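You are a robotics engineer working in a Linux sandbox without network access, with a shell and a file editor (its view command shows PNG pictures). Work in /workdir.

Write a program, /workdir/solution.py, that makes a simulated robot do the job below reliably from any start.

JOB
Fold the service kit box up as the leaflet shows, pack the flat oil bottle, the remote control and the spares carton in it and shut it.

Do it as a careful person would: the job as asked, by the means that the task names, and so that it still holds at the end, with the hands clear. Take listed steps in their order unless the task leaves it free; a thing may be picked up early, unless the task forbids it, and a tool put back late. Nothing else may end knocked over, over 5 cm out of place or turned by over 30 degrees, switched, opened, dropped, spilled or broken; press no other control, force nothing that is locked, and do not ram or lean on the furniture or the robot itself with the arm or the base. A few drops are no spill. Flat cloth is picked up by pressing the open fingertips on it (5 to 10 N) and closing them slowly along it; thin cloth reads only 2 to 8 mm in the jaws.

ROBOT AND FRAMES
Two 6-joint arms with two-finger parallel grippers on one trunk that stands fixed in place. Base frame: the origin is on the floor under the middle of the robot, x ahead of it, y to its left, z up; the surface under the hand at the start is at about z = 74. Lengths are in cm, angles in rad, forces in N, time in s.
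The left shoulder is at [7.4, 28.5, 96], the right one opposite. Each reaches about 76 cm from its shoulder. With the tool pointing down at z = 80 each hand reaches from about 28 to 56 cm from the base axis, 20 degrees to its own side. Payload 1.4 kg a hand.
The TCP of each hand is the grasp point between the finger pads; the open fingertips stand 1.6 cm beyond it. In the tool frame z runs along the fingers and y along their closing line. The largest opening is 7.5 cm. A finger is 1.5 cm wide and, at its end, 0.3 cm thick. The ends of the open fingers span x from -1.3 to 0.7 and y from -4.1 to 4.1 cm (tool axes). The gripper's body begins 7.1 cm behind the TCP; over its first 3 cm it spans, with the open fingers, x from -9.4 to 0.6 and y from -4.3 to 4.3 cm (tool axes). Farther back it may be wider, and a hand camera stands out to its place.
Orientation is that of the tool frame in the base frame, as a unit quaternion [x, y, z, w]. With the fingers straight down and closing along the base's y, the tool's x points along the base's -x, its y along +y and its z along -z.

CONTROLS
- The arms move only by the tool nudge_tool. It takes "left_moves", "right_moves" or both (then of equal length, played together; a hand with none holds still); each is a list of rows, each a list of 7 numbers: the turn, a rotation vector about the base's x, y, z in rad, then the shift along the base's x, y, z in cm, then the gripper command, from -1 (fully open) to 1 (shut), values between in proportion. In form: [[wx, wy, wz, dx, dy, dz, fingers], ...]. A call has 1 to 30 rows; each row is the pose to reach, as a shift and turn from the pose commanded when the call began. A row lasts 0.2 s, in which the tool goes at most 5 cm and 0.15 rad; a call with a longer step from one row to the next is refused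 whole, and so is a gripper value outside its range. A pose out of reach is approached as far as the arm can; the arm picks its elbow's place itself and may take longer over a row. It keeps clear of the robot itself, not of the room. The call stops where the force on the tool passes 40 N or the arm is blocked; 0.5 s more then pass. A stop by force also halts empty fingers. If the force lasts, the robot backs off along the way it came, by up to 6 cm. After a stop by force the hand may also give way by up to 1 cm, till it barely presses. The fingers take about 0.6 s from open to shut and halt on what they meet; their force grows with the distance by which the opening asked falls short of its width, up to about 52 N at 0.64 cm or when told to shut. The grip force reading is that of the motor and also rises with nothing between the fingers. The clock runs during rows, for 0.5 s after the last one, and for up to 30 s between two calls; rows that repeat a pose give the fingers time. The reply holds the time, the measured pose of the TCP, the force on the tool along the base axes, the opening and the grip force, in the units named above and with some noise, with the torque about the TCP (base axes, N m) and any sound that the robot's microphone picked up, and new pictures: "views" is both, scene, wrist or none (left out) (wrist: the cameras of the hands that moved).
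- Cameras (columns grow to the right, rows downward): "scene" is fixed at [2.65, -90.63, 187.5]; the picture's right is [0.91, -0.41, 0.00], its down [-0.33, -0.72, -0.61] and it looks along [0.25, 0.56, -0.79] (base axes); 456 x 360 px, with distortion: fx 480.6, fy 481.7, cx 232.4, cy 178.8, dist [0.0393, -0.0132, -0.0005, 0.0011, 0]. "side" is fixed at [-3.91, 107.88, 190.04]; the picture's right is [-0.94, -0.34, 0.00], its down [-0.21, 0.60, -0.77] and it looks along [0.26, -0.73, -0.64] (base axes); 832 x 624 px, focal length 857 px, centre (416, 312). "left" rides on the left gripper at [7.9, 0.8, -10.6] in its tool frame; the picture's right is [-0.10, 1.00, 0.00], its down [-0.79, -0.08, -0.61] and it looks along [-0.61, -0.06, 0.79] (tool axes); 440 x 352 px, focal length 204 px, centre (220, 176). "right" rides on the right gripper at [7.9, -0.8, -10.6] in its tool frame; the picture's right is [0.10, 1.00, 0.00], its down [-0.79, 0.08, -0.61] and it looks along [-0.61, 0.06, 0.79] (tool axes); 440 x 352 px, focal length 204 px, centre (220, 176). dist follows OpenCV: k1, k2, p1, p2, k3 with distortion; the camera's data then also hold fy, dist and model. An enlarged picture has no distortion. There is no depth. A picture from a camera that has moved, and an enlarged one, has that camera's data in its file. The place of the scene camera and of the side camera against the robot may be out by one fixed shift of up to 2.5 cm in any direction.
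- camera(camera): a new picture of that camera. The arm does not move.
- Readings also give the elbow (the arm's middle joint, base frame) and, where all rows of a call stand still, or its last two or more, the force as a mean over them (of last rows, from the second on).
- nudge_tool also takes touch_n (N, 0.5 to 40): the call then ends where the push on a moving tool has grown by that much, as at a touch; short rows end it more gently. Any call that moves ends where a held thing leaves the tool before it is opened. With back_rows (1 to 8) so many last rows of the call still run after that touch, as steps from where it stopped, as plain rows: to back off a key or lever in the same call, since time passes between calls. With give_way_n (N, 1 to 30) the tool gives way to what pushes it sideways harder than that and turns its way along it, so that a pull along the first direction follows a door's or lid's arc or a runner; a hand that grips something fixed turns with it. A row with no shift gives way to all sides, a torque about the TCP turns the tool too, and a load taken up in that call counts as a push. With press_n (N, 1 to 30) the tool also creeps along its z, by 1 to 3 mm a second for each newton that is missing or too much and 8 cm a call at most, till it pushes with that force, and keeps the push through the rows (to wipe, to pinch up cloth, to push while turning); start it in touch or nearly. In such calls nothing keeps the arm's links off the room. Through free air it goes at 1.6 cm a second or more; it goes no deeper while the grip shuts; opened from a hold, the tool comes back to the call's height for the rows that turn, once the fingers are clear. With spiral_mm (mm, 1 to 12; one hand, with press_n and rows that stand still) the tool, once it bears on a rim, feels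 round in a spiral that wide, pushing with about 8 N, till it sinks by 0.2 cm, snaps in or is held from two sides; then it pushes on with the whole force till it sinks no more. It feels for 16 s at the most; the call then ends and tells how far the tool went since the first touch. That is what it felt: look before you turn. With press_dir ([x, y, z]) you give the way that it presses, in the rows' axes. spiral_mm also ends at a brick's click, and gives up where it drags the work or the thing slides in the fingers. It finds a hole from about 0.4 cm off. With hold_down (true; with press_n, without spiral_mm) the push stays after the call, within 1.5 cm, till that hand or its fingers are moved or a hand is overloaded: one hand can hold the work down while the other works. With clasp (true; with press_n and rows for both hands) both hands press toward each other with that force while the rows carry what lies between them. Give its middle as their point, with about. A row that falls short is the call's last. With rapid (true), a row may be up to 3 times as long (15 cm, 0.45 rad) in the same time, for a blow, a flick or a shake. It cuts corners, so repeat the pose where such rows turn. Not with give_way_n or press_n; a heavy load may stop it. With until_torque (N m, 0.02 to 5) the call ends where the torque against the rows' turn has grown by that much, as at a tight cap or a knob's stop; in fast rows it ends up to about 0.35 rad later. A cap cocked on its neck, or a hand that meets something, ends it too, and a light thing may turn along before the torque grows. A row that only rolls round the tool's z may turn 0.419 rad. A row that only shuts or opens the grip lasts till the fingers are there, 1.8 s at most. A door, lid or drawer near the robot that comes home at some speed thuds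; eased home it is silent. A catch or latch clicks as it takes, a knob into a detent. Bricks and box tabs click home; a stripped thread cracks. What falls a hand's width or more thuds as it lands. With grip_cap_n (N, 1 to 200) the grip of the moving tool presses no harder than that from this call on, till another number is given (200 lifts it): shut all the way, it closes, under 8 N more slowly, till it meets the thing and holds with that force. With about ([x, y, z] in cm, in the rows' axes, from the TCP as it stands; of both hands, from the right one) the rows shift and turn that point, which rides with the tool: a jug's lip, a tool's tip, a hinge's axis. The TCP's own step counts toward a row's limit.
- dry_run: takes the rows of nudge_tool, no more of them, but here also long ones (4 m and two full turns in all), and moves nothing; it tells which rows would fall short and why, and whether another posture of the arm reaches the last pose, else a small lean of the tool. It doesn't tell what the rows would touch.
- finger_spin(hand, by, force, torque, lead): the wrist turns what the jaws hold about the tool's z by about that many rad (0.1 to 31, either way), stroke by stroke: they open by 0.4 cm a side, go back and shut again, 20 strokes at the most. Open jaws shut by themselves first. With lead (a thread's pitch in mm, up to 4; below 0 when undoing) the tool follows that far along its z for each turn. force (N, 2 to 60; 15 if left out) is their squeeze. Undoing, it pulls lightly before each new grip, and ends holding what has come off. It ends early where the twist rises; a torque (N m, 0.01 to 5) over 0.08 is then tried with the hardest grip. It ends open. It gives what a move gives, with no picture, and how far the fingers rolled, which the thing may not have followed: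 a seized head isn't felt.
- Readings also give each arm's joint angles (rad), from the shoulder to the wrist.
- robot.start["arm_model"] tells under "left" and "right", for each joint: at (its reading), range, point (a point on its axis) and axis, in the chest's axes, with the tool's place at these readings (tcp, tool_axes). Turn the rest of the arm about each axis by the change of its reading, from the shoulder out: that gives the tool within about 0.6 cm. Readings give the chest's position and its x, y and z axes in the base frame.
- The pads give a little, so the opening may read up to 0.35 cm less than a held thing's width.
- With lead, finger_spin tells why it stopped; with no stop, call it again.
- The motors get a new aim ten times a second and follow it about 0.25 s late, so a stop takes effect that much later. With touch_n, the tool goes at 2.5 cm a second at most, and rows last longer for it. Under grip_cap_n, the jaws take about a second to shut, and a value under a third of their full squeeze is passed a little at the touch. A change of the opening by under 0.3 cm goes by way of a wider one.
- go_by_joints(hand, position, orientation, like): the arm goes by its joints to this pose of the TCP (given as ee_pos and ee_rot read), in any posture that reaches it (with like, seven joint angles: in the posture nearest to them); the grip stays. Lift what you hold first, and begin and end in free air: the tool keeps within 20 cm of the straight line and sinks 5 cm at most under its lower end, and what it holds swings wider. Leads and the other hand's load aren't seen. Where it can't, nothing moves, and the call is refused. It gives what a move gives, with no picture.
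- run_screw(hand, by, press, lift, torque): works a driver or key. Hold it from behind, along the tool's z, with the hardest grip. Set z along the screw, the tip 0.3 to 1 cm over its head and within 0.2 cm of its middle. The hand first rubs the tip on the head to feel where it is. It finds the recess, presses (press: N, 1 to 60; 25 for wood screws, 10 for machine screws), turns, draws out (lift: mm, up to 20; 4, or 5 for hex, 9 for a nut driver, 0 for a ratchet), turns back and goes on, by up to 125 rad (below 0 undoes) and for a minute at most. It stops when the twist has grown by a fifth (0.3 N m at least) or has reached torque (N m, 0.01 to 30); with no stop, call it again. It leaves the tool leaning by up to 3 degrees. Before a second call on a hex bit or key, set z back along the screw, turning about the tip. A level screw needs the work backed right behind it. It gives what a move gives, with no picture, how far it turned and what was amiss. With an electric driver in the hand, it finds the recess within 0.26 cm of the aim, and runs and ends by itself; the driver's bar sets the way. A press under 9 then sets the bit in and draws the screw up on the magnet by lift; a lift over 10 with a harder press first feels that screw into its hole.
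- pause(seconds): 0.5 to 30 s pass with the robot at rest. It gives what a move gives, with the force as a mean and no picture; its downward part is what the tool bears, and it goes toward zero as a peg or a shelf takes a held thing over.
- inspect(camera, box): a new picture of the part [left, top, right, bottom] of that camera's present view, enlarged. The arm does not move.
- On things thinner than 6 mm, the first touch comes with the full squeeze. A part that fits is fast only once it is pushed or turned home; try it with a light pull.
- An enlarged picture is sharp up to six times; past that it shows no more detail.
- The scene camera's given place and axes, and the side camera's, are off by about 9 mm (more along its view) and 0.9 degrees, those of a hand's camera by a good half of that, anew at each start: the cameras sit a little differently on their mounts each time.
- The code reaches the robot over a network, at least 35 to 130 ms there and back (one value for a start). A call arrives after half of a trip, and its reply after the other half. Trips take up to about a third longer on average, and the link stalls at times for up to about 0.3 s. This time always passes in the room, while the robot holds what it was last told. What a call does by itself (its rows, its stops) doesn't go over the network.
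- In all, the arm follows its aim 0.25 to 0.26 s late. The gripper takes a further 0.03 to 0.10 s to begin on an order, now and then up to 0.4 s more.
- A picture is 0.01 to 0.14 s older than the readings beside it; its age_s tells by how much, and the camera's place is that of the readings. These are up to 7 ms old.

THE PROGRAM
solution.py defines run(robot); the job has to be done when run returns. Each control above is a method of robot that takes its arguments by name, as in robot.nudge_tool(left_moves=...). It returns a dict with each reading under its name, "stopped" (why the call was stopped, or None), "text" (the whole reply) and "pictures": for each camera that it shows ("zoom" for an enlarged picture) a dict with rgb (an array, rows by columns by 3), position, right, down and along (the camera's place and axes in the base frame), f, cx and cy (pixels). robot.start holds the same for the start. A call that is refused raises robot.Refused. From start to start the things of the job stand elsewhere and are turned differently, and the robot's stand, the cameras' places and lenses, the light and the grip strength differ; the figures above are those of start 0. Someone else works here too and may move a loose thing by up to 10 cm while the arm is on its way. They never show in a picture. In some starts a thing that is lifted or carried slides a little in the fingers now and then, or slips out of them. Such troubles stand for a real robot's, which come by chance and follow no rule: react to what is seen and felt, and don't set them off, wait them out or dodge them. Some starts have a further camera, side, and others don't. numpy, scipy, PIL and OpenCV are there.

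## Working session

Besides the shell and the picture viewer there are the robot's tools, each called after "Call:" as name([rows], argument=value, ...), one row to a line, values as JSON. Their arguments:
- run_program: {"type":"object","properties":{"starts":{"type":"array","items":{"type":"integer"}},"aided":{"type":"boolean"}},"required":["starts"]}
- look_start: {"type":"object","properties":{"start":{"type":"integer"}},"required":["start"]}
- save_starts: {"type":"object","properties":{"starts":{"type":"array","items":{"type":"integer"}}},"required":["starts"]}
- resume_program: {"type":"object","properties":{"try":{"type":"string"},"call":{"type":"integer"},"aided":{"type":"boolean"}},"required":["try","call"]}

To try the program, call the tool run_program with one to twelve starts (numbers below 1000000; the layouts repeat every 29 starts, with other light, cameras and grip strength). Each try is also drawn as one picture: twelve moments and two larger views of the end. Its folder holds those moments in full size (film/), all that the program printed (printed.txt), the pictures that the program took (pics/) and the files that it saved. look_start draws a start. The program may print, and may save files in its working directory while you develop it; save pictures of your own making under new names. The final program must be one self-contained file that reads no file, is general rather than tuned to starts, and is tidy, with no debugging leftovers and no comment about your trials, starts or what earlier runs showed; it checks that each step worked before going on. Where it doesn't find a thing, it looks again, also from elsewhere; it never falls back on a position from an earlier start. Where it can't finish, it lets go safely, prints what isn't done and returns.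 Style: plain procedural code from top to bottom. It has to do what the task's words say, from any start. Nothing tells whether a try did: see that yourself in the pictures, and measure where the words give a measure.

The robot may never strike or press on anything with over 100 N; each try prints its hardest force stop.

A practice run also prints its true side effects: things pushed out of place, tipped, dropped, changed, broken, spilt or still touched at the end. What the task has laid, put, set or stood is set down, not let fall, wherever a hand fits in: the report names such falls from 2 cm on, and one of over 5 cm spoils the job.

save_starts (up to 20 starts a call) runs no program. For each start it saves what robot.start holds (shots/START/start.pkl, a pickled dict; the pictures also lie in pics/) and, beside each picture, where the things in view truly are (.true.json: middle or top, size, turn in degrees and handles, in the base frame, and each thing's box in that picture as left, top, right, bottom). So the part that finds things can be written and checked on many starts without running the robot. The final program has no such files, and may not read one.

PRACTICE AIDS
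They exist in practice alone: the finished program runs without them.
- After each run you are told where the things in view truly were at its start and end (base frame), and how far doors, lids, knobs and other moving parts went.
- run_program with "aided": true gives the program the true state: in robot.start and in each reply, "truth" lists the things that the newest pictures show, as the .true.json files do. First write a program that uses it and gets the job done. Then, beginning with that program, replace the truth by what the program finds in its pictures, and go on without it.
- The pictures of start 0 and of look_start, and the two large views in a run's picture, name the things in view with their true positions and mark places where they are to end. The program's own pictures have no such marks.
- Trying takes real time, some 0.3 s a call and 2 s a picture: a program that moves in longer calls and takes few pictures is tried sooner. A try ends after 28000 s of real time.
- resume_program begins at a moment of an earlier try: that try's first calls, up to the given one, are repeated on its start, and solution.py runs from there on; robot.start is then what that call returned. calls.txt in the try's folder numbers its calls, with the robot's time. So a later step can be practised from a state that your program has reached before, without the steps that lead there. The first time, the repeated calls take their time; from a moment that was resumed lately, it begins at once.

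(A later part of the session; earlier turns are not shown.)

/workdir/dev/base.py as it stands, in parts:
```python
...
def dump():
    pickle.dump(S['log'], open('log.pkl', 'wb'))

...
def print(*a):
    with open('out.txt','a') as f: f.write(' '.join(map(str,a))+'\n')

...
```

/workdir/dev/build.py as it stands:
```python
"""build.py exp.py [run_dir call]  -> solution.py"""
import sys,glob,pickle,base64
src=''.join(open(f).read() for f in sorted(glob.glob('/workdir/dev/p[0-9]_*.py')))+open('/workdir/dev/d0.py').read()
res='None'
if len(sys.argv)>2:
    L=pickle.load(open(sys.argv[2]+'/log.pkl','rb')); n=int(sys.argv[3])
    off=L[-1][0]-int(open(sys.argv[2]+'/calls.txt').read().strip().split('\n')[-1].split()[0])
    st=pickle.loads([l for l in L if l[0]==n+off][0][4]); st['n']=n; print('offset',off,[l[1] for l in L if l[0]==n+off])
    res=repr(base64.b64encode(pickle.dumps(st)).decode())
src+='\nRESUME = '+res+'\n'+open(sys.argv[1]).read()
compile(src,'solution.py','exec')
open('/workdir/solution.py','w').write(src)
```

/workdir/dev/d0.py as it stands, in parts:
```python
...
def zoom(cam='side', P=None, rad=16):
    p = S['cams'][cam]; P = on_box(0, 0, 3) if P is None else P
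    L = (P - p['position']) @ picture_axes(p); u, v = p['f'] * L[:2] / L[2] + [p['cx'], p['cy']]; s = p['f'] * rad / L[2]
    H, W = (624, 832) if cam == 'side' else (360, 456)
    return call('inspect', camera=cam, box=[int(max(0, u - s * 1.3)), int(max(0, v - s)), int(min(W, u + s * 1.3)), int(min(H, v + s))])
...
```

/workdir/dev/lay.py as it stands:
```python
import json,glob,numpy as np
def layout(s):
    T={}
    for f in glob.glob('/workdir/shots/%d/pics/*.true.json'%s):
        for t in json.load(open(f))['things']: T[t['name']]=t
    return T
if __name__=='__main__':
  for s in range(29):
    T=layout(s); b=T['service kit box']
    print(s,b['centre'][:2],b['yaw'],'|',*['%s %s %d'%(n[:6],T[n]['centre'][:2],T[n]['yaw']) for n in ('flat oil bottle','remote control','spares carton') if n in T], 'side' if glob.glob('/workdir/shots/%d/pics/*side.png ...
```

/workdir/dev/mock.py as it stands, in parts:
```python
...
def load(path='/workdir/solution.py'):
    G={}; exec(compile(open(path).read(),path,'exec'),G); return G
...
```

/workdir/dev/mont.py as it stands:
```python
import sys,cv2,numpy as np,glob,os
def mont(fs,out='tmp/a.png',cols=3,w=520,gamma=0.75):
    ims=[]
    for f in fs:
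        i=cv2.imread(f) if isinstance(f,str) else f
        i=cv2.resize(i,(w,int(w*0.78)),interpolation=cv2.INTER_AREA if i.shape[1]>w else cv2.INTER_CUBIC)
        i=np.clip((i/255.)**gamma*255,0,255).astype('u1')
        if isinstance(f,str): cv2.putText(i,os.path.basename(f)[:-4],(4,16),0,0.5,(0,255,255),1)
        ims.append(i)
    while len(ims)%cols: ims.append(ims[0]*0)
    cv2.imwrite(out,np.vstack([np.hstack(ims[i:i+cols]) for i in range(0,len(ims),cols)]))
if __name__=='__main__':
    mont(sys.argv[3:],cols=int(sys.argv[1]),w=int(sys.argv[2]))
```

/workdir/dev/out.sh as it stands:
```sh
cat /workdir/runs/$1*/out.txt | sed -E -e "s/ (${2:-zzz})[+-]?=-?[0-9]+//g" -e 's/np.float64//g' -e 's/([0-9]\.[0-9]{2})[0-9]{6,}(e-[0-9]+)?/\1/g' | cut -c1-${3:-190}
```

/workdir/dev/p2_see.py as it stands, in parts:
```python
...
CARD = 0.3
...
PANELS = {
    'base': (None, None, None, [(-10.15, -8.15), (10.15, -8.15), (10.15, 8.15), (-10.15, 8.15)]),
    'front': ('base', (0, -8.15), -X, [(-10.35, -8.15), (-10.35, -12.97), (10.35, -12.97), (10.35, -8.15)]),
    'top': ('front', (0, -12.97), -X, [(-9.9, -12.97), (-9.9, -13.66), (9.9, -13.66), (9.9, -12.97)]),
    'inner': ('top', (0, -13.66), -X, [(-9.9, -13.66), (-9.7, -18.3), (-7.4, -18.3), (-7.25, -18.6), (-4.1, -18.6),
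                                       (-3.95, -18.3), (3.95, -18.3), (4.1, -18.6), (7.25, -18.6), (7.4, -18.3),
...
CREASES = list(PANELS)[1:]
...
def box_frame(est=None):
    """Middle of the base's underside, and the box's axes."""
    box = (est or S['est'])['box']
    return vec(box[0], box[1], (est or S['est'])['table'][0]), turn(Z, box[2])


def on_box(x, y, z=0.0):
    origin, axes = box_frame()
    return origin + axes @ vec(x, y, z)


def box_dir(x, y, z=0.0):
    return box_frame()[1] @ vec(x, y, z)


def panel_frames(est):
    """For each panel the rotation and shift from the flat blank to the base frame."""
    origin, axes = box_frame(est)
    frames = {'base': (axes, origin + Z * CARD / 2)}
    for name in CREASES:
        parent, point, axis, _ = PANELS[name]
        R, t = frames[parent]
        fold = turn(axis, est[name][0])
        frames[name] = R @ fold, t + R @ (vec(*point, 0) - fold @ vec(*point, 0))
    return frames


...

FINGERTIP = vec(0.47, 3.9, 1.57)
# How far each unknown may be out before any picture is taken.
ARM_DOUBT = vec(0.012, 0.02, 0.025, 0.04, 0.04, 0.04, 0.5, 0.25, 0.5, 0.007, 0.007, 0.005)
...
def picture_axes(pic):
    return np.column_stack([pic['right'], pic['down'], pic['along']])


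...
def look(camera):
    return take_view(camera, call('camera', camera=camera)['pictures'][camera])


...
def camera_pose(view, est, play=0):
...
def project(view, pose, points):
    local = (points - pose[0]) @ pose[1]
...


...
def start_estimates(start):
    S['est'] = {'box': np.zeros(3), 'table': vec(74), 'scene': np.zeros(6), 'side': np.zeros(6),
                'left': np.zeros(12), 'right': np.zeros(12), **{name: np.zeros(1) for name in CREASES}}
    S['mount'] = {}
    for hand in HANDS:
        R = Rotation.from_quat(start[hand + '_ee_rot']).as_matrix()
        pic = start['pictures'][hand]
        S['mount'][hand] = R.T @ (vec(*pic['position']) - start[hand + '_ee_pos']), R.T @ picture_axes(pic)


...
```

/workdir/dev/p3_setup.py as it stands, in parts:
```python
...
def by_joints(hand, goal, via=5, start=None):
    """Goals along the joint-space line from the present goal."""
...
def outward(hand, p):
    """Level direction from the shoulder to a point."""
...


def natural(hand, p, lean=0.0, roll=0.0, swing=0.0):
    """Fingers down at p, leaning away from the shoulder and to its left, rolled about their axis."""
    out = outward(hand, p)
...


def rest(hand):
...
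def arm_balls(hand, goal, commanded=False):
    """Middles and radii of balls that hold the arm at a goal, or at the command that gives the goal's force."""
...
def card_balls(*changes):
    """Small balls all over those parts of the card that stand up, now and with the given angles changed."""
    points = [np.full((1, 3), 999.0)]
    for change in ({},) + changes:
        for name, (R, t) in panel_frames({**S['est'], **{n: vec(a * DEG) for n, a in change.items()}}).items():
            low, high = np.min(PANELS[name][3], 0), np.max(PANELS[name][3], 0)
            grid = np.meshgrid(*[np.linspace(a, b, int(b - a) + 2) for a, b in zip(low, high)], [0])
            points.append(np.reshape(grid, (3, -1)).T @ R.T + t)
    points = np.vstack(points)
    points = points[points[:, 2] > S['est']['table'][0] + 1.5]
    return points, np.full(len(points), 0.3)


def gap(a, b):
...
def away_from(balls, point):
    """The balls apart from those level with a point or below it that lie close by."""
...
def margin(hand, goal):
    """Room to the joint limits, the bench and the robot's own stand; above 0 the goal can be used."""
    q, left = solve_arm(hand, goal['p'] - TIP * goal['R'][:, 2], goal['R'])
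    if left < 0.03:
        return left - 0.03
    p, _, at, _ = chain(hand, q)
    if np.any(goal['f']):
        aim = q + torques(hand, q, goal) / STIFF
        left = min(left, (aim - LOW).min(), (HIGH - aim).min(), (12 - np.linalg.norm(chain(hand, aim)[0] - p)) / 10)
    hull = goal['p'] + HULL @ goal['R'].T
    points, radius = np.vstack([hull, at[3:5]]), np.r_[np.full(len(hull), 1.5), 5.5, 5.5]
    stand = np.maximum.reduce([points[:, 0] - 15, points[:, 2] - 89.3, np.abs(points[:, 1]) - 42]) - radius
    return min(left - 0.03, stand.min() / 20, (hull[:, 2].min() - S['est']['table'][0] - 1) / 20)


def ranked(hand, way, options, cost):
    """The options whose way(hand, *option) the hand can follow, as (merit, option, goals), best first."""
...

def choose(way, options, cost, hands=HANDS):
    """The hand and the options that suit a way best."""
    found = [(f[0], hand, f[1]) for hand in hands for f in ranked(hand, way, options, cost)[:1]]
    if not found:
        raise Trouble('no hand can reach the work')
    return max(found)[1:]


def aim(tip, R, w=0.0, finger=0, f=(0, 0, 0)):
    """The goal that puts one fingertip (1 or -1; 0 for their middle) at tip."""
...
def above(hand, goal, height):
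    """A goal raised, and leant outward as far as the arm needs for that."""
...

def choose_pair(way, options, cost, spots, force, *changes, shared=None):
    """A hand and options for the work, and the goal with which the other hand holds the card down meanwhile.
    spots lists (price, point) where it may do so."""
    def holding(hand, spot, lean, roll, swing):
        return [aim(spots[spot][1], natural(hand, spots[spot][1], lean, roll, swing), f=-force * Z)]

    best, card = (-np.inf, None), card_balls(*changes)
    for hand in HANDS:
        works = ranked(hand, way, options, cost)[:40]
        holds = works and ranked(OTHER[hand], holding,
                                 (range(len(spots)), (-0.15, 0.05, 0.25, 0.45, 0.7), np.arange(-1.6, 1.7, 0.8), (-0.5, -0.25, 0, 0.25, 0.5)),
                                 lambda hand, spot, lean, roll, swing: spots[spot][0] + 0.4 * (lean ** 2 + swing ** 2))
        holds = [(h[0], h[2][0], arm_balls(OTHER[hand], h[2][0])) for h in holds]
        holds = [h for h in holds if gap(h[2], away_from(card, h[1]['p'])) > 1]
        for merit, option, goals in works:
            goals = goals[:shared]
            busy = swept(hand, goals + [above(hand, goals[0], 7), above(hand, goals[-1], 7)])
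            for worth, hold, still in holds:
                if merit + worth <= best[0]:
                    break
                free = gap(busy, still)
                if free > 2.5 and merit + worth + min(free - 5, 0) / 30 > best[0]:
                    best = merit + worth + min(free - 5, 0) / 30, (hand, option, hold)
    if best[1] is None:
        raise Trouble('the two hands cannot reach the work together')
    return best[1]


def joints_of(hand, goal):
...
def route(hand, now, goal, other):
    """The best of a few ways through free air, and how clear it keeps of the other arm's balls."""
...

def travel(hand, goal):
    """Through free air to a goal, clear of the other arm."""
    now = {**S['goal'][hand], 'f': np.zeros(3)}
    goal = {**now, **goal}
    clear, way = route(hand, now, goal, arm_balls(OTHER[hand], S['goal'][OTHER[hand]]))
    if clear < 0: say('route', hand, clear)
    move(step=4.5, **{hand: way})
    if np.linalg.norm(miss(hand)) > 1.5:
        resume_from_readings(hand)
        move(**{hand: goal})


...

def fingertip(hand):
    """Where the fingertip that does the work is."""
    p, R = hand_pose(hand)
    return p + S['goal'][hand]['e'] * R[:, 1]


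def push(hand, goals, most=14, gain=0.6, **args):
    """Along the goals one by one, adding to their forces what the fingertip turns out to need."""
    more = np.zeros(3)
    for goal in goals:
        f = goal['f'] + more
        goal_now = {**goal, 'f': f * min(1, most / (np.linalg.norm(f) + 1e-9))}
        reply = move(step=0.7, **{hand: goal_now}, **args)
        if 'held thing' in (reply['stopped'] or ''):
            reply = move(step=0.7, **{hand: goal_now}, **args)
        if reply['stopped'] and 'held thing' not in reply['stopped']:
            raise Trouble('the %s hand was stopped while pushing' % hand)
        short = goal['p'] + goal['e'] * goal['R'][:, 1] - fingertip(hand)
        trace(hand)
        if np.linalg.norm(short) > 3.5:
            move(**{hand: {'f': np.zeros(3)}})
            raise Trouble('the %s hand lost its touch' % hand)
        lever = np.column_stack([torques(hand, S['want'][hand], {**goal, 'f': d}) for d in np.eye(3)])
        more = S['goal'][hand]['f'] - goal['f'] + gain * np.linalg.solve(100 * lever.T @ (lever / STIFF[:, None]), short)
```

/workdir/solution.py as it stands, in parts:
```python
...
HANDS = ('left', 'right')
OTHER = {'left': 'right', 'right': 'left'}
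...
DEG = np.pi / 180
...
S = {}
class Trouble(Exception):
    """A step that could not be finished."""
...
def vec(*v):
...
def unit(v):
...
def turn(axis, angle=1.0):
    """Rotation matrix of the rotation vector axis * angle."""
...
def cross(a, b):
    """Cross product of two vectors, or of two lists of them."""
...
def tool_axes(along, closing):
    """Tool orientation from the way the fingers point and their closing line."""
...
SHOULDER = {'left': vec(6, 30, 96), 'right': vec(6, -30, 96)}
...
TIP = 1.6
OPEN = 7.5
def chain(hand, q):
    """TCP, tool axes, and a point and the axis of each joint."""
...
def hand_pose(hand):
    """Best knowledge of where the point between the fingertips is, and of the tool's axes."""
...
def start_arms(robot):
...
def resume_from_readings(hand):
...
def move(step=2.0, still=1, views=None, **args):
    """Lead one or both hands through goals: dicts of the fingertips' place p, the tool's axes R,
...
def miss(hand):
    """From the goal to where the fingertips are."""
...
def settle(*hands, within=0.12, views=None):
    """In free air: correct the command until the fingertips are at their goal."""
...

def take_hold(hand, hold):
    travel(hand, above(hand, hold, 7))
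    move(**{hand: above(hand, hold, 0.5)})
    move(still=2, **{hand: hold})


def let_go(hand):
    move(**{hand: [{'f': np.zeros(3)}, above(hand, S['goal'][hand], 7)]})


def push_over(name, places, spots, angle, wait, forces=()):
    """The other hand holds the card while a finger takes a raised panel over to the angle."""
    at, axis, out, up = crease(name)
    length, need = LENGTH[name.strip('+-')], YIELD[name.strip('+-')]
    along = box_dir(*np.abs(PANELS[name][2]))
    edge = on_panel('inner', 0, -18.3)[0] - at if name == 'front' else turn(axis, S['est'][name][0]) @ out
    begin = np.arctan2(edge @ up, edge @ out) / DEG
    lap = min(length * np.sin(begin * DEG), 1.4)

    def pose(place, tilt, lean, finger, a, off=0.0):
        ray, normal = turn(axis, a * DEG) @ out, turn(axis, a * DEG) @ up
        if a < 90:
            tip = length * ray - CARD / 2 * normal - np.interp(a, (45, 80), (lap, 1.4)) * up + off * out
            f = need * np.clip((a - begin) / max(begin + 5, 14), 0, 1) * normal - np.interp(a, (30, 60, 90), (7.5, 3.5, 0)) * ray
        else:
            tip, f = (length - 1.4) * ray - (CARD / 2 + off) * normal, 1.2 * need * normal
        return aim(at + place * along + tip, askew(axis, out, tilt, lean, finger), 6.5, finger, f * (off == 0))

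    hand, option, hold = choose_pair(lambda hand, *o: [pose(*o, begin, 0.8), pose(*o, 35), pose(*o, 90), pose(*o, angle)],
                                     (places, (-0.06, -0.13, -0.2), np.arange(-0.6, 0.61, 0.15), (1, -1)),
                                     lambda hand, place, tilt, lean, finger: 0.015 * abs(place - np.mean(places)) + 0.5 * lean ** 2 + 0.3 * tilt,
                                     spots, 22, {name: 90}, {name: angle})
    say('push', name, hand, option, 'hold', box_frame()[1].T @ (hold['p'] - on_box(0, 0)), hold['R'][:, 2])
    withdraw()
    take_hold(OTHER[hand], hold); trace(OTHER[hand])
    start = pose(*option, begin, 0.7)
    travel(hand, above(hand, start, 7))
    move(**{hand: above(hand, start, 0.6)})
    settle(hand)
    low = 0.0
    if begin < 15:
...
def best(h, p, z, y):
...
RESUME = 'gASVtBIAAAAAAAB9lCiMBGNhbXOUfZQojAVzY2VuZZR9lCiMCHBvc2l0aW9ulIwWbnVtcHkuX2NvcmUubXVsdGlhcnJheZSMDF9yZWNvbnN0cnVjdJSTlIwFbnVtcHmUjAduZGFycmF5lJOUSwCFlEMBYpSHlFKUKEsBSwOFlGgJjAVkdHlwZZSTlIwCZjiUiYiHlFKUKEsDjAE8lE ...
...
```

```bash
cd /workdir; sh dev/out.sh 055 'front|top|inner|side|ear|rear' 170 | sed -n 43,56p; echo; sh dev/out.sh 024 'zzz' 190 | head -44; echo;  sh dev/out.sh 026 'ear|rear|side' 190 | grep -A26 "pinch" | head -30
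```

```text
[507]  L 0.0,25.5,0.3 miss -0.09,0.23,-0.46 tilt -1,7 w 6.44 14N f 0.0,-1.5,-21.0 F -1.4,3.3,18.6 flap=15 wing+=67 wing-=91
[508]  L 0.0,25.5,0.3 miss -0.07,0.61,-0.50 tilt -0,19 w 5.3 7N f 0.0,-1.5,-21.0 F 0.6,3.0,15.5 flap=32 wing+=67 wing-=91
[509]  L 0.0,25.5,0.3 miss -0.22,2.00,-0.80 tilt -1,32 w 3.6 17N f 0.0,-1.5,-21.0 F 0.0,6.4,17.0 flap=36 wing+=67 wing-=91 box [39.2, -6.6, 74.2] 0.0 t0
[512]  L 0.0,25.5,7.3 miss 0.05,0.29,-0.18 tilt -0,10 w 7.48 0N f 0.0,0.0,0.0 F 0.1,0.4,-0.8 flap=17 wing+=67 wing-=91 box [39.1, -8.3, 74.1] 0.0 t0
[512] stroke flap left [0, (-1.11), 1] 34 21 inside 2.94 rests 16.6
[519]  L 0.0,25.3,0.3 miss 0.03,0.11,-0.42 tilt -0,-0 w 6.52 9N f -0.0,-1.5,-21.0 F -1.0,2.9,18.4 flap=18 wing+=67 wing-=91 box [39.1, -8.3, 74.2] 0.0 t0
[520]  L 0.0,25.3,0.3 miss -0.02,0.07,-0.46 tilt -0,11 w 5.78 8N f -0.0,-1.5,-21.0 F 0.1,2.7,17.1 flap=37 wing+=67 wing-=91
[521]  L 0.0,25.3,0.3 miss -0.11,1.05,-0.76 tilt -0,25 w 3.56 10N f -0.0,-1.5,-21.0 F -0.5,3.9,16.7 flap=44 wing+=67 wing-=91 box [39.1, -8.9, 74.2] 0.0 t0
[524]  L 0.0,25.3,7.3 miss 0.30,0.06,0.26 tilt 0,10 w 7.48 0N f 0.0,0.0,0.0 F -0.1,-0.2,-0.5 flap=21 wing+=67 wing-=91 box [39.0, -10.0, 74.1] 0.0 t0
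[524] stroke flap left [0, (-1.11), 1] 34 21 inside 3.04 rests 21.1
[529]  L -0.0,25.2,0.3 miss -0.22,0.06,-0.43 tilt -1,0 w 6.4 11N f -0.0,-1.5,-21.0 F -1.3,2.4,18.9 flap=22 wing+=67 wing-=91 box [39.0, -10.0, 74.2] 0.0 t0
[530]  L -0.0,25.2,0.3 miss -0.13,0.15,-0.48 tilt -0,12 w 5.62 8N f -0.0,-1.5,-21.0 F -1.7,2.6,19.1 flap=42 wing+=67 wing-=91
[531]  L -0.0,25.2,0.3 miss -0.22,1.25,-0.66 tilt -1,26 w 3.44 9N f -0.0,-1.5,-21.0 F 0.2,5.1,14.9 flap=51 wing+=67 wing-=91 box [39.0, -10.5, 74.2] 0.0 t0
[534]  L -0.0,25.2,7.3 miss 0.03,0.19,-0.06 tilt -0,10 w 7.5 0N f 0.0,0.0,0.0 F -0.5,-0.1,-0.9 flap=25 wing+=67 wing-=91 box [38.9, -11.7, 74.2] 0.0 t0

[12] agree [168, 104, 123, 141, 107, 144, 98, 106, 125, 136]
[12] gauge [0.74 0.78 0.02] [73.92]
[12] pinch side- right (0, (-1.11), 1)
[19]  R -9.6,0.0,0.3 miss 0.17,0.40,0.55 tilt 2,1 w 5.96 0N f 0.0,0.0,-20.0 F 4.2,-0.1,26.5  box [41.3, -7.9, 74.1] -10.0 t0
[20]  R -9.6,0.0,0.3 miss -0.15,0.46,0.47 tilt 2,1 w 5.48 13N f 0.0,0.0,-20.0 F -2.0,-0.9,24.9  box [41.1, -7.8, 74.1] -11.0 t0
[21]  R -9.6,0.0,0.3 miss -0.15,0.46,0.47 tilt 2,1 w 5.48 12N f 0.0,0.0,-20.0 F -2.1,-1.0,24.9 
[22]  R -9.6,-0.0,0.3 miss -0.03,0.32,0.48 tilt -8,0 w 5.42 9N f 0.0,0.0,-20.0 F -3.6,-1.2,23.8 side-=12
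[23]  R -9.6,-0.0,0.3 miss 0.00,0.32,0.48 tilt -19,0 w 5.26 10N f 0.0,0.0,-20.0 F -2.7,-1.6,22.7 side-=25
[24]  R -9.6,-0.0,0.3 miss 0.34,0.28,0.16 tilt -30,1 w 3.82 0N f 0.0,0.0,-20.0 F -0.8,-2.0,22.8 side-=13 box [41.2, -7.8, 74.1] -10.0 t0
[26]  R -9.6,0.0,7.3 miss -0.04,-0.08,-0.16 tilt -15,-0 w 6.22 0N f 0.0,0.0,0.0 F 1.6,1.0,-1.1 side-=13 box [41.2, -7.9, 74.1] -10.0 t0
[27] push side- left (5, -0.2, (0.20), -1) hold [ 4.  -3.   0.3] [-0.07  0.24 -0.97]
[31]  R 4.0,-3.0,0.3 miss -0.12,-0.04,0.39 tilt -6,13 w 0.0 46N f 0.0,0.0,-22.0 F 0.0,-0.2,25.9 side-=13
[36]  L -15.7,5.0,0.5 miss -0.19,-0.03,0.12 tilt 11,-12 w 6.56 0N f 0.0,0.0,0.0 F -1.0,-1.0,8.5 side-=13
[37]  L -14.7,5.0,1.1 miss 0.02,0.17,-0.38 tilt 11,-11 w 6.56 1N f 2.5,-0.0,0.0 F -3.7,1.3,-0.3 side-=12
[38]  L -14.2,5.0,2.2 miss -0.05,0.46,-0.33 tilt 11,-11 w 6.6 3N f 6.5,0.1,1.4 F -6.8,1.8,-0.1 side-=28
[39]  L -13.5,5.0,3.0 miss -0.27,0.51,-0.46 tilt 11,-11 w 6.6 3N f 5.6,-0.1,2.3 F -6.7,2.6,-1.6 side-=39
[40]  L -12.5,5.0,3.7 miss -0.25,0.42,-0.18 tilt 11,-11 w 6.6 3N f 4.5,-0.3,3.4 F -7.2,2.7,0.7 side-=55
[41]  L -11.5,5.0,4.2 miss 0.63,0.41,0.27 tilt 13,-12 w 6.58 2N f 4.1,-0.6,3.6 F -5.5,2.4,0.3 side-=81
[42]  L -10.3,5.0,3.6 miss 1.37,0.36,0.69 tilt 14,-12 w 6.58 2N f 5.3,-1.2,3.0 F -4.7,2.6,0.1 side-=109
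[43]  L -9.4,5.0,3.5 miss 1.36,-0.72,0.58 tilt 14,-14 w 6.56 1N f 4.2,-2.0,-0.0 F -4.6,1.6,1.0 side-=122
[44]  L -8.5,5.0,3.2 miss 1.19,-0.81,0.38 tilt 14,-14 w 6.56 1N f 2.6,-1.6,-2.0 F -3.4,0.9,4.2 side-=134
[45]  L -7.8,5.0,2.6 miss 0.57,-0.93,0.83 tilt 13,-14 w 6.56 0N f 0.6,-1.1,-3.1 F -3.1,0.3,6.7 side-=136 ear-=-4 rear-=-4
[46]  L -7.2,5.0,1.9 miss -0.11,-0.90,0.99 tilt 12,-14 w 6.54 0N f -0.7,-0.7,-5.7 F -1.8,0.9,11.4 side-=141 ear-=-14 rear-=-14
[47]  L -7.2,5.0,1.9 miss 0.02,-0.99,0.90 tilt 12,-14 w 6.54 0N f 0.2,-0.4,-8.3 F -2.7,0.5,14.0 side-=144 ear-=-20 rear-=-20
[48]  R 4.0,-3.0,0.3 miss -0.08,-0.07,0.38 tilt -6,14 w 0.0 45N f 0.0,0.0,-22.0 F -0.1,0.1,26.3 side-=147 ear-=-30 rear-=-30 box [41.3, -7.9, 74.1] -10.0 t0
[49]  L -12.1,5.0,11.3 miss 0.31,-0.02,-0.57 tilt 12,-12 w 6.56 0N f 0.0,0.0,0.0 F -0.7,0.6,-1.0 side-=88 ear-=-14 rear-=-14
[51] side-=88 ear-=-14 rear-=-14
[51] Traceback (most recent call last):
  File "solution.py", line 836, in run
    main(robot)
    ~~~~^^^^^^^
  File "solution.py", line 876, in main
    pinch_up(name,(-5,-2.5,0,2.5,5))
    ~~~~~~~~^^^^^^^^^^^^^^^^^^^^^^^^
  File "solution.py", line 713, in pinch_up
    hand, option = choose(lambda hand, *o: [pose(*o, -3, length + 1.2, press), pose(*o, 30, length + 0.5, press)],
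                   ~~~~~~^^^^^^^^^^^^^^^^^^^^^^^^^^^^^^^^^^^^^^^^^^^^^^^^^^^^^^^^^^^^^^^^^^^^^^^^^^^^^^^^^^^^^^^^^
                          (places, np.arange(-0.4, 0.41, 0.1), (1, -1)),
                          ^^^^^^^^^^^^^^^^^^^^^^^^^^^^^^^^^^^^^^^^^^^^^^
                          lambda place, lean, finger: 0.01 * abs(place - np.mean(places)) + 0.6 * lean ** 2)
                          ^^^^^^^^^^^^^^^^^^^^^^^^^^^^^^^^^^^^^^^^^^^^^^^^^^^^^^^^^^^^^^^^^^^^^^^^^^^^^^^^^^
  File "solution.py", line 601, in choose
    raise Trouble('no hand can reach the work')
<run_path>.Trouble: no hand can reach the work

[51] pinch side+ right (-5, (0.09), -1)
[58]  R 9.6,-5.0,0.3 miss 0.10,0.20,0.21 tilt -2,6 w 6.0 0N f 0.0,0.0,-18.0 F -2.5,0.7,21.0 box [41.3, -7.9, 74.1] -10.0 t0
[59]  R 9.6,-5.0,0.3 miss 0.21,0.12,0.00 tilt -2,6 w 5.42 13N f 0.0,0.0,-18.0 F 1.2,0.7,18.5
[60]  R 9.6,-5.0,0.3 miss 0.16,0.09,-0.04 tilt -2,6 w 5.4 12N f 0.0,0.0,-18.0 F 1.1,0.6,17.5
[61]  R 9.6,-5.0,0.3 miss 0.10,0.26,-0.02 tilt 10,7 w 5.36 9N f 0.0,0.0,-18.0 F 1.1,-0.3,17.6
[62]  R 9.6,-5.0,0.3 miss -0.21,0.25,-0.17 tilt 18,7 w 3.84 0N f 0.0,0.0,-18.0 F 0.6,0.1,16.6 box [41.4, -7.9, 74.2] -10.0 t0
[63]  R 9.6,-5.0,0.3 miss -0.22,0.34,-0.24 tilt 25,7 w 3.82 0N f 0.0,0.0,-18.0 F -0.3,1.3,16.5
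[65]  R 9.6,-5.0,7.3 miss -0.01,0.09,-0.07 tilt 15,6 w 6.22 0N f 0.0,0.0,0.0 F -1.3,-0.5,0.3 box [41.4, -7.9, 74.1] -10.0 t0
[65] push side+ right (-3, -0.05, (0.4), -1) hold [-5.5  3.   0.3] [ 0.03 -0.04 -1.  ]
[69]  L -5.5,3.0,0.3 miss -0.01,-0.31,-0.01 tilt 3,-3 w 0.0 41N f 0.0,0.0,-22.0 F -0.0,-0.8,26.3
[74]  R 15.8,-3.0,-0.1 miss -0.14,0.19,0.15 tilt -3,23 w 6.46 0N f 0.0,0.0,0.0 F 0.2,0.7,5.5
[75]  R 14.9,-3.0,0.6 miss -0.11,0.03,-0.53 tilt -3,23 w 6.5 1N f -2.5,-0.0,0.0 F 1.9,-0.1,0.0
[76]  R 14.5,-3.0,1.8 miss -0.00,0.04,-0.44 tilt -3,23 w 6.56 4N f -7.6,-0.2,1.0 F 8.6,0.6,-2.0
[77]  R 13.7,-3.0,2.9 miss 0.04,-0.26,-0.39 tilt -3,23 w 6.54 3N f -7.3,-0.5,2.0 F 8.4,-0.0,-1.3 box [41.2, -8.0, 74.1] -11.0 t0
[78]  R 12.7,-3.0,3.7 miss -0.07,-0.31,-0.31 tilt -3,23 w 6.52 2N f -6.2,-0.4,2.7 F 7.8,-0.2,-1.1
[79]  R 11.6,-3.0,4.3 miss -0.32,-0.32,-0.01 tilt -4,22 w 6.5 2N f -5.7,-0.2,3.1 F 5.7,0.2,0.5
[80]  R 10.3,-3.0,3.6 miss -1.26,-0.15,0.48 tilt -5,22 w 6.5 2N f -7.1,0.1,2.8 F 4.8,-0.3,2.6
[81]  R 9.4,-3.0,3.5 miss -1.28,-0.13,-0.09 tilt -6,22 w 6.5 1N f -5.4,0.5,-0.9 F 3.7,-0.4,3.2
[82]  R 8.6,-3.0,3.2 miss -0.66,-0.06,-0.57 tilt -4,23 w 6.5 2N f -3.7,0.6,-3.1 F 3.0,0.7,3.0
[83]  R 7.8,-3.0,2.7 miss 0.04,-0.13,-0.28 tilt -3,23 w 6.5 1N f -2.5,0.4,-3.5 F 3.6,-0.0,2.8
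[84]  R 7.3,-3.0,2.0 miss 1.03,0.04,-0.02 tilt -1,23 w 6.5 2N f -1.4,0.3,-3.9 F 3.8,-0.1,3.2
[85] NOTE ['right hand out of reach, approached as far as the arm can: row 1 (row 1: the arm would meet the other arm; short by 0.3 cm and 0.017 rad)']
[85]  R 8.1,-3.1,1.8 miss 0.00,0.00,0.00 tilt -1,23 w 6.5 1N f 0.0,0.0,0.0 F 3.0,-0.3,1.9
[86]  L -5.5,3.0,0.3 miss -0.00,-0.29,-0.03 tilt 3,-2 w 0.0 42N f 0.0,0.0,-22.0 F -0.5,-0.1,26.6
[87]  R 12.1,-3.0,11.4 miss -3.34,-1.26,-1.55 tilt -9,21 w 6.48 0N f 0.0,0.0,0.0 F -0.9,0.1,-0.9
[89]
[89] ear ear+ right (0, (-0.40)) hold [-3.   2.   0.3] [ 0.03 -0.04 -1.  ]
```

```bash
cd /workdir; cat tmp/scan.py; grep -n "push_over" dev/e2*.py dev/e3*.py | cut -c1-220; sh dev/out.sh 026 'zzz' 190 | grep -B12 -A12 "push front" | head -40
```

```text
import sys,pickle,time
sys.path.insert(0,'dev')
from mock import load
import numpy as np
G=load(); S=G['S']; vec=G['vec']; DEG=G['DEG']
L=pickle.load(open('runs/053_start7/log.pkl','rb')); S.update(pickle.loads(L[-1][4])); S['reply']=L[-1][3]
G['say']=lambda *a: None
class Done(Exception): pass
def pair(way, options, cost, spots, force, *changes, shared=None):
    force=FORCE
    aim,natural,ranked,OTHER,gap,arm_balls,swept,above,away_from=[G[k] for k in 'aim natural ranked OTHER gap arm_balls swept above away_from'.split()]
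    def holding(hand, spot, lean, roll, swing):
        return [aim(spots[spot][1], natural(hand, spots[spot][1], lean, roll, swing), f=-force * G['Z'])]
    card=G['card_balls'](*changes); best=(-9,None)
    for hand in G['HANDS']:
        works = ranked(hand, way, options, cost)[:24]
        holds = works and ranked(OTHER[hand], holding,(range(len(spots)), (0.05, 0.25, 0.45, 0.7), np.arange(-1.6, 1.7, 0.8), (-0.5, -0.25, 0, 0.25, 0.5)),lambda *o:0)
        holds=[(h[1],swept(OTHER[hand],h[2]),h[2][0]) for h in holds if gap(arm_balls(OTHER[hand],h[2][0]),away_from(card,h[2][0]['p']))>1]
        for m,o,goals in works:
            busy=swept(hand,goals+[above(hand,goals[0],7),above(hand,goals[-1],7)])
            for ho,st,hg in holds:
                g=gap(busy,st)
                if g>best[0]: best=(g,(hand[0],np.round(o,2).tolist(),np.round(ho,2).tolist()))
    raise Done(best)
G['choose_pair']=pair
FORCE=17
bs=G['base_spots']
for x,y,a in eval(sys.argv[1]):
    S['est']['box']=vec(x,y,a*DEG); out=[]
    for name,places,spots,ang in (('wing+',(19,22,25),bs((-1,2),(14.5,17),0,0),148),('wing-',(19,22,25),bs((1,4),(14.5,17),0,0),148),('flap',(-4,0,4),bs((-5,0,5),(19,),0,0),92)):
        for n in ('wing+','wing-','flap'): S['est'][n]=vec(0)
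        S['est'][name]=vec(14*DEG)
        try: G['push_over'](name,places,spots,ang,1,(8,11,13))
        except Done as d: out.append('%s %.1f %s'%(name,*d.args[0]))
    print(x,y,a,' | '.join(out),flush=True)
dev/e22.py:3:    push_over('front', (-2,0,2), base_spots((-3,0,3),(-1,1,3,5),0,0), 98, 1); sync()
dev/e23.py:3:    push_over('side+',(-3,-1.5,0,1.5,3),base_spots(-np.array([0,2,4,5.5]),(-3,0,3),0,0),152,12,(8,11,14,17,20))
dev/e25.py:3:    push_over('side+',(-3,-1.5,0,1.5,3),base_spots(-np.array([0,2,4,5.5]),(-3,0,3),0,0),148,12,(8,11,13))
dev/e25.py:10:    push_over('front', (-2,0,2), base_spots((-3,0,3),(-1,1,3,5),0,0), 92, 1); sync()
dev/e26.py:9:    push_over('front', (-2,0,2), base_spots((-3,0,3),(-1,1,3,5),0,0), 92, 1); sync()
dev/e31.py:6:        push_over('wing' + s, (20, 22, 24), base_spots(-sx * vec(-2, 2, 6), (15.5, 19, 23), 0, 20), 150, 12, (10, 13, 15)); sync()
dev/e31.py:9:    push_over('flap', (-2, 0, 2), base_spots((-4, 0, 4), (15.5, 18), 0, 18), 160, 12, (12, 15, 18, 20)); sync()
```

```bash
cd /workdir; mkdir -p dev/old; cp dev/p*.py dev/d0.py dev/old/; mv dev/e[0-9]*.py dev/old/
python3 - <<'E'
import pickle
L=pickle.load(open('/workdir/runs/055_start7/log.pkl','rb'))
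ks=set()
for l in L: ks|=set(l[3])
print(sorted(ks))
import glob
for r in sorted(glob.glob('/workdir/runs/0[2-4]*')):
    try: t=open(r+'/out.txt').read()
    except: continue
    for l in t.split('\n'):
        if 'click' in l: print(r,l[:200])
for l in L:
    if l[1]=='inspect': print(l[2], {k:(v if k in('f','cx','cy') else '') for k,v in l[3]['pics']['zoom'].items()}); break
import cv2
print([cv2.imread(f).shape for f in glob.glob('/workdir/runs/055*/c*zoom.png')[:3]])
E
python3 dev/mont.py 3 440 runs/055*/c642_right.png runs/055*/c612_right.png runs/055*/c637_left.png
```

```text
['2.60 times; it has an f, cx and cy of its own', '2.69 times; it has an f, cx and cy of its own', '2.70 times; it has an f, cx and cy of its own', 'chest axes', 'chest position', "left joints allow a turn about the tool's z of", 'left_ee_pos', 'left_ee_rot', 'left_elbow', 'left_finger_force', 'left_ft_force', 'left_ft_torque', 'left_grip_width', 'left_joint angles', 'left_mean force', 'pics', "right joints allow a turn about the tool's z of", 'right_ee_pos', 'right_ee_rot', 'right_elbow', 'right_finger_force', 'right_ft_force', 'right_ft_torque', 'right_grip_width', 'right_joint angles', 'right_mean force', 'stopped', 'time_s', 'truth']
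/workdir/runs/040_start7 [257] NOTE ['heard: click, click']
{'camera': 'side', 'box': [218, 262, 529, 502]} {'position': '', 'right': '', 'down': '', 'along': '', 'f': 1880.1, 'cx': 526.5, 'cy': 130.0, 'age_s': ''}
[(624, 832, 3), (624, 832, 3), (624, 832, 3)]
```

View /workdir/tmp/a.png

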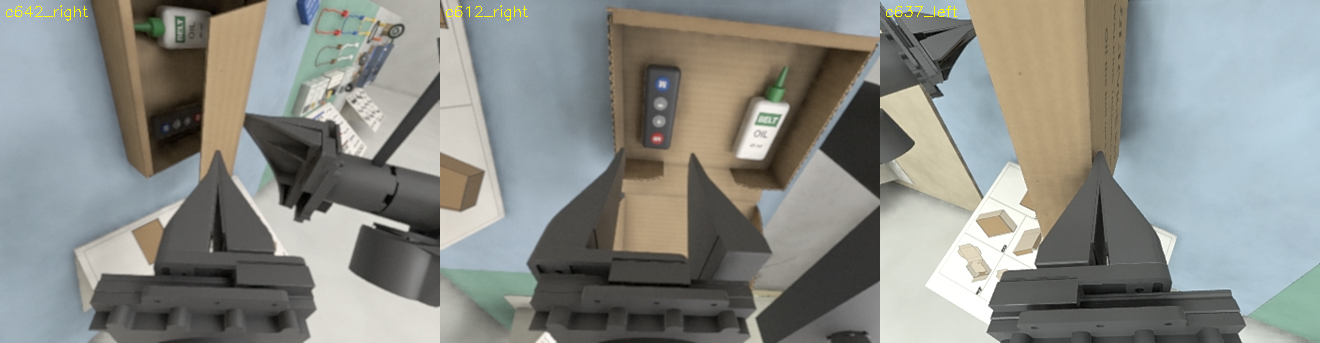

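```bash
cd /workdir/dev; python3 - <<'E'
s=open('p3_setup.py').read()
def rep(a,b,n=1):
    global s
    assert s.count(a)>=1,a
    s=s.replace(a,b)
# leaflet in the margin
rep('''    """Room to the joint limits, the bench and the robot's own stand; above 0 the goal can be used."""''',
    '''    """Room to the joint limits, the bench, the leaflet and the robot's own stand; above 0 the goal can be used."""''')
rep('''    return min(left - 0.03, stand.min() / 20, (hull[:, 2].min() - S['est']['table'][0] - 1) / 20)''',
'''    heights = hull[:, 2] - S['est']['table'][0]
    leaflet = np.interp(hull[:, 1], MAP_Y, S['far']) + 0.35 * heights - hull[:, 0] - 1.5
    return min(left - 0.03, stand.min() / 20, (heights.min() - 1) / 20, leaflet.min() / 10)''')
rep('''def choose(way, options, cost, hands=HANDS):
    """The hand and the options that suit a way best."""
    found = [(f[0], hand, f[1]) for hand in hands for f in ranked(hand, way, options, cost)[:1]]
    if not found:
        raise Trouble('no hand can reach the work')
    return max(found)[1:]
''','''def choose(way, options, cost, hands=HANDS):
    """The hand and the options that suit a way best and keep its body off the card."""
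    card = card_balls()
    found = [(*f, hand) for hand in hands for f in ranked(hand, way, options, cost)]
    for _, option, goals, hand in sorted(found, key=lambda f: -f[0]):
        if all(gap(arm_balls(hand, goal), away_from(card, goal['p'])) > 0 for goal in goals):
            return hand, option
    raise Trouble('no hand can reach the work')
''')
rep('''    best, card = (-np.inf, None), card_balls(*changes)
''','''    best, card = (-np.inf, None), card_balls(*changes)
    spots = [spot for spot in spots if spot[1][0] > S['edge'] + 2]
''')
rep('''def choose_pair(way, options, cost, spots, force, *changes, shared=None):''','''def choose_pair(way, options, cost, spots, force, *changes):''')
rep('''            goals = goals[:shared]
''','')
i=s.index('def travel(hand, goal):'); j=s.index('def fingertip(hand):')
s=s[:i]+'''def over_card(hand, way):
    """The goals, raised where the card stands high near them."""
    card, raised = card_balls()[0], []
    for goal in way:
        top = card[np.linalg.norm(card[:, :2] - goal['p'][:2], axis=1) < 9, 2].max(initial=0)
        raised.append(above(hand, goal, max(top + 2.2 - goal['p'][2], 0)))
    return raised


def fly(ways, views=None):
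    """Lead the hands along their ways through free air, and over whatever card stands up."""
    ways = {hand: over_card(hand, [S['goal'][hand]] + way) + way[-1:] for hand, way in ways.items()}
    for hand, way in ways.items():
        ways[hand] = [b for a, b in zip([S['goal'][hand]] + way, way) if np.linalg.norm(a['R'] - b['R']) + np.linalg.norm(a['p'] - b['p']) > 0.05] or way[-1:]
    reply = move(step=4.5, views=views, **ways)
    for hand, way in ways.items():
        if reply['stopped'] and 'held thing' in reply['stopped']:
            raise Trouble('what the %s hand held has slipped out' % hand)
        if reply['stopped'] or np.linalg.norm(miss(hand)) > 1.5:
            say('fly', hand, miss(hand))
            resume_from_readings(hand)
            reply = move(views=views, **{hand: [above(hand, S['goal'][hand], 2), way[-1]]})
            if reply['stopped'] or np.linalg.norm(miss(hand)) > 1.5:
                resume_from_readings(hand)
                raise Trouble('the %s hand did not get through' % hand)
    return reply


def travel(hand, goal, views=None):
    """Through free air to a goal, clear of the other arm."""
    now = {**S['goal'][hand], 'f': np.zeros(3)}
    clear, way = route(hand, now, {**now, **goal}, arm_balls(OTHER[hand], S['goal'][OTHER[hand]]))
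    if clear < 0: say('route', hand, clear)
    return fly({hand: way}, views)


def withdraw(*hands):
    """The hands go back to their resting places together, keeping their rolls."""
    ways = {}
    for hand in hands or HANDS:
        p, R = chain(hand, np.r_[joints_of(hand, rest(hand))[:5], joints_of(hand, S['goal'][hand])[5]])[:2]
        if np.linalg.norm(p + TIP * R[:, 2] - S['goal'][hand]['p']) > 1:
            ways[hand] = by_joints(hand, {'p': p + TIP * R[:, 2], 'R': R, 'f': np.zeros(3)})
    if ways:
        fly(ways)


def back_off(hand, length):
    """Let the force go and draw the hand back along its fingers."""
    goal = S['goal'][hand]
    move(**{hand: [{'f': np.zeros(3)}, above(hand, {**goal, 'p': goal['p'] - length * goal['R'][:, 2]}, 0)]})


def release():
    """After a mishap: stop pushing, set down what is held, let go and lift both hands."""
    for hand in HANDS:
        p, R = hand_pose(hand)
        width = S['reply'][hand + '_grip_width']
        move(**{hand: {'p': p, 'R': R, 'f': np.zeros(3)}})
        if S.pop('holding ' + hand, False) and width > 1.5:
            move(step=1, touch_n=8, **{hand: above(hand, S['goal'][hand], S['est']['table'][0] + 0.5 - p[2])})
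        move(still=2, grip_cap_n=200, **{hand: {'w': min(width + 1.5, OPEN) if width > 0.1 else 0}})
    for hand in sorted(HANDS, key=lambda hand: -S['goal'][hand]['p'][2]):
        low = S['est']['table'][0] + 13 - S['goal'][hand]['p'][2]
        if low > 0:
            move(**{hand: above(hand, S['goal'][hand], low)})


'''+s[j:]
rep('''def push(hand, goals, most=14, gain=0.6, **args):''','''def push(hand, goals, most=14, gain=0.6):''')
rep(''', **{hand: goal_now}, **args)''',''', views=V, **{hand: goal_now})''')
s+='''

def take_hold(hand, hold):
    travel(hand, above(hand, hold, 7))
    move(still=2, **{hand: [above(hand, hold, 0.5), above(hand, hold, 0.2), hold]})
    if np.linalg.norm(miss(hand)) > 1.6:
        raise Trouble('the %s hand did not come down on the card' % hand)


def let_go(hand):
    move(**{hand: [{'f': np.zeros(3)}, above(hand, S['goal'][hand], 7)]})


def spots_at(xs, ys, best=(0, 0), price=0.01):
    """Places on the card to hold it down at, dearer the farther they lie from the best one."""
    return [(price * np.hypot(x - best[0], y - best[1]), on_box(x, y, CARD)) for x in xs for y in ys]


# ---------------------------------------------------------------- looking

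def wrist_views(reply):
    return [take_view(hand, pic) for hand, pic in reply['pictures'].items() if hand in HANDS]


def scene_view():
    """The scene camera's picture of the box, enlarged."""
    scene = S['scene']
    corners = np.array([on_box(x, y, z) for x in (-17, 17) for y in (-20, 34) for z in (0, 8)])
    pixels = np.clip(project(scene, camera_pose(scene, S['est']), corners), 0, scene['rgb'].shape[1::-1])
    if np.ptp(pixels, axis=0).min() < 30:
        return []
    box = [int(v) for v in (*pixels.min(0), *pixels.max(0))]
    return [take_view('scene', call('inspect', camera='scene', box=box)['pictures']['zoom'])]


def look_around(stations):
    """Both hands look over the bench from stations (x, y to the hand's own side, lean, turn outward)."""
    views = []
    for x, y, lean, swing in stations:
        ways = {}
        for hand, sign in zip(HANDS, (1, -1)):
            R = turn(Z, sign * swing) @ turn(Y, -lean) @ tool_axes(-Z, Y)
            ways[hand] = by_joints(hand, {'p': vec(x, sign * y, S['est']['table'][0] + 27), 'R': R, 'w': 0.0})
        views += wrist_views(fly(ways, 'wrist'))
    return views


def observe(name=None):
    """The hands look along the box from its two ends, and the estimates follow what they see."""
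    withdraw()
    views, ways = scene_view(), {}
    for end, y in ((-1, -15), (1, 29)):
        def way(hand, back, lean):
            R = tool_axes(box_dir(0, -0.3 * end, -1) + lean * X, box_dir(end, 0))
            return over_card(hand, [{'p': on_box(0, y, 22) - back * X, 'R': R, 'w': 0.0, 'f': np.zeros(3)}])

        hand = 'left' if box_dir(0, end)[1] > 0 else 'right'
        found = ranked(hand, way, ((0, 5, 10, 15), (0, 0.25, 0.5)), lambda hand, back, lean: 0.05 * back + lean)
        if found:
            ways[hand] = by_joints(hand, found[0][2][0])
    views += wrist_views(fly(ways, 'wrist')) if ways else []
    S['views'] = views
    track(views, name)


def until(done, name, step, *args, tries=4):
    """Do a step, look at what came of it, and go on till it has worked. name is the panel that it bends."""
    for attempt in range(tries + 1):
        if done():
            return
        if attempt == tries:
            raise Trouble('%s did not work' % ' '.join([step.__name__.replace('_', ' ')] + [a for a in args if isinstance(a, str)]))
        try:
            step(*args)
        except Trouble as why:
            print('Trying again:', why)
            say('TROUBLE', why)
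            release()
        observe(name)
'''
open('p3_setup.py','w').write(s)

s=open('p2_see.py').read()
rep('''    S['mount'] = {}
''','''    S.update(mount={}, items={}, far=np.full(len(MAP_Y), 200.0), scene=take_view('scene', start['pictures']['scene']))
''')
rep('''FINGERTIP = vec(0.47, 3.9, 1.57)
''','''MAP_X, MAP_Y = np.arange(10, 90, 0.5), np.arange(-70, 62, 0.5)
FINGERTIP = vec(0.47, 3.9, 1.57)
''')
rep('''def panel_frames(est):''','''def angle(name):
    return S['est'][name][0] / DEG


def with_angles(angles):
    """The estimates with some creases at other angles (degrees)."""
    return {**S['est'], **{name: vec(a * DEG) for name, a in angles.items()}}


def expect(angles):
    S['est'] = with_angles(angles)


def panel_frames(est):''')
open('p2_see.py','w').write(s)
s=open('p3_setup.py').read()
rep('''panel_frames({**S['est'], **{n: vec(a * DEG) for n, a in change.items()}})''','panel_frames(with_angles(change))')
open('p3_setup.py','w').write(s)
E
cat > p4_fold.py <<'E'


# ---------------------------------------------------------------- sliding the box

def passage(target, share):
    """The estimates with the box part of the way to a target (x, y, turn); it turns first."""
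    now = S['est']['box']
    return {**S['est'], 'box': now + (target - now) * vec(share, share, min(1.5 * share, 1))}


def crease(name):
    """A point of a panel's crease, its axis, the way the unfolded panel lies from it, and the inner normal there."""
    parent, point, axis, _ = PANELS[name]
    R, t = panel_frames(S['est'])[parent]
    return t + R @ vec(*point, 0), R @ axis, R @ cross(Z, axis), R[:, 2]


def askew(axis, out, tilt, lean, finger):
    """Fingers down across a crease: tilted over it, leaning along it, the given finger on the outside."""
    return turn(axis, tilt) @ turn(out, lean) @ tool_axes(-Z, finger * out)


def slide(target):
    """One hand presses on the base and the other on the lid, and they slide the card to the target."""
    def way(hand, x, y, lean, swing):
        places = [origin + axes @ vec(x, y, CARD) for origin, axes in (box_frame(passage(target, k / 6)) for k in range(7))]
        goals = [aim(p, natural(hand, p, lean, 0, swing), f=-9 * Z) for p in places]
        for a, b in zip(goals, goals[1:]):
            b['f'] = b['f'] + 2 * (b['p'] - a['p']) / max(np.linalg.norm(b['p'] - a['p']), 0.2)
        return goals

    ways = {}
    for hand, sign in zip(HANDS, (1, -1)):
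        y = 21 if sign * box_dir(0, 1)[1] > 0 else -2
        xs = [x for x in (-4, 0, 4) if on_box(x, y)[0] > S['edge'] + 2]
        option = choose(way, (xs, (y,), (0, 0.2, 0.4, 0.6), (-0.25, 0, 0.25)),
                        lambda hand, x, y, lean, swing: 0.01 * abs(x) + 0.3 * lean ** 2 + 0.1 * abs(swing + 0.25 * sign), (hand,))[1]
        ways[hand] = way(hand, *option)
        say('slide', hand, option)
    withdraw()
    fly({hand: by_joints(hand, above(hand, ways[hand][0], 7)) for hand in HANDS})
    move(still=2, **{hand: [above(hand, way[0], 0.5), above(hand, way[0], 0.2), way[0]] for hand, way in ways.items()})
    if max(np.linalg.norm(miss(hand)) for hand in HANDS) > 1.6:
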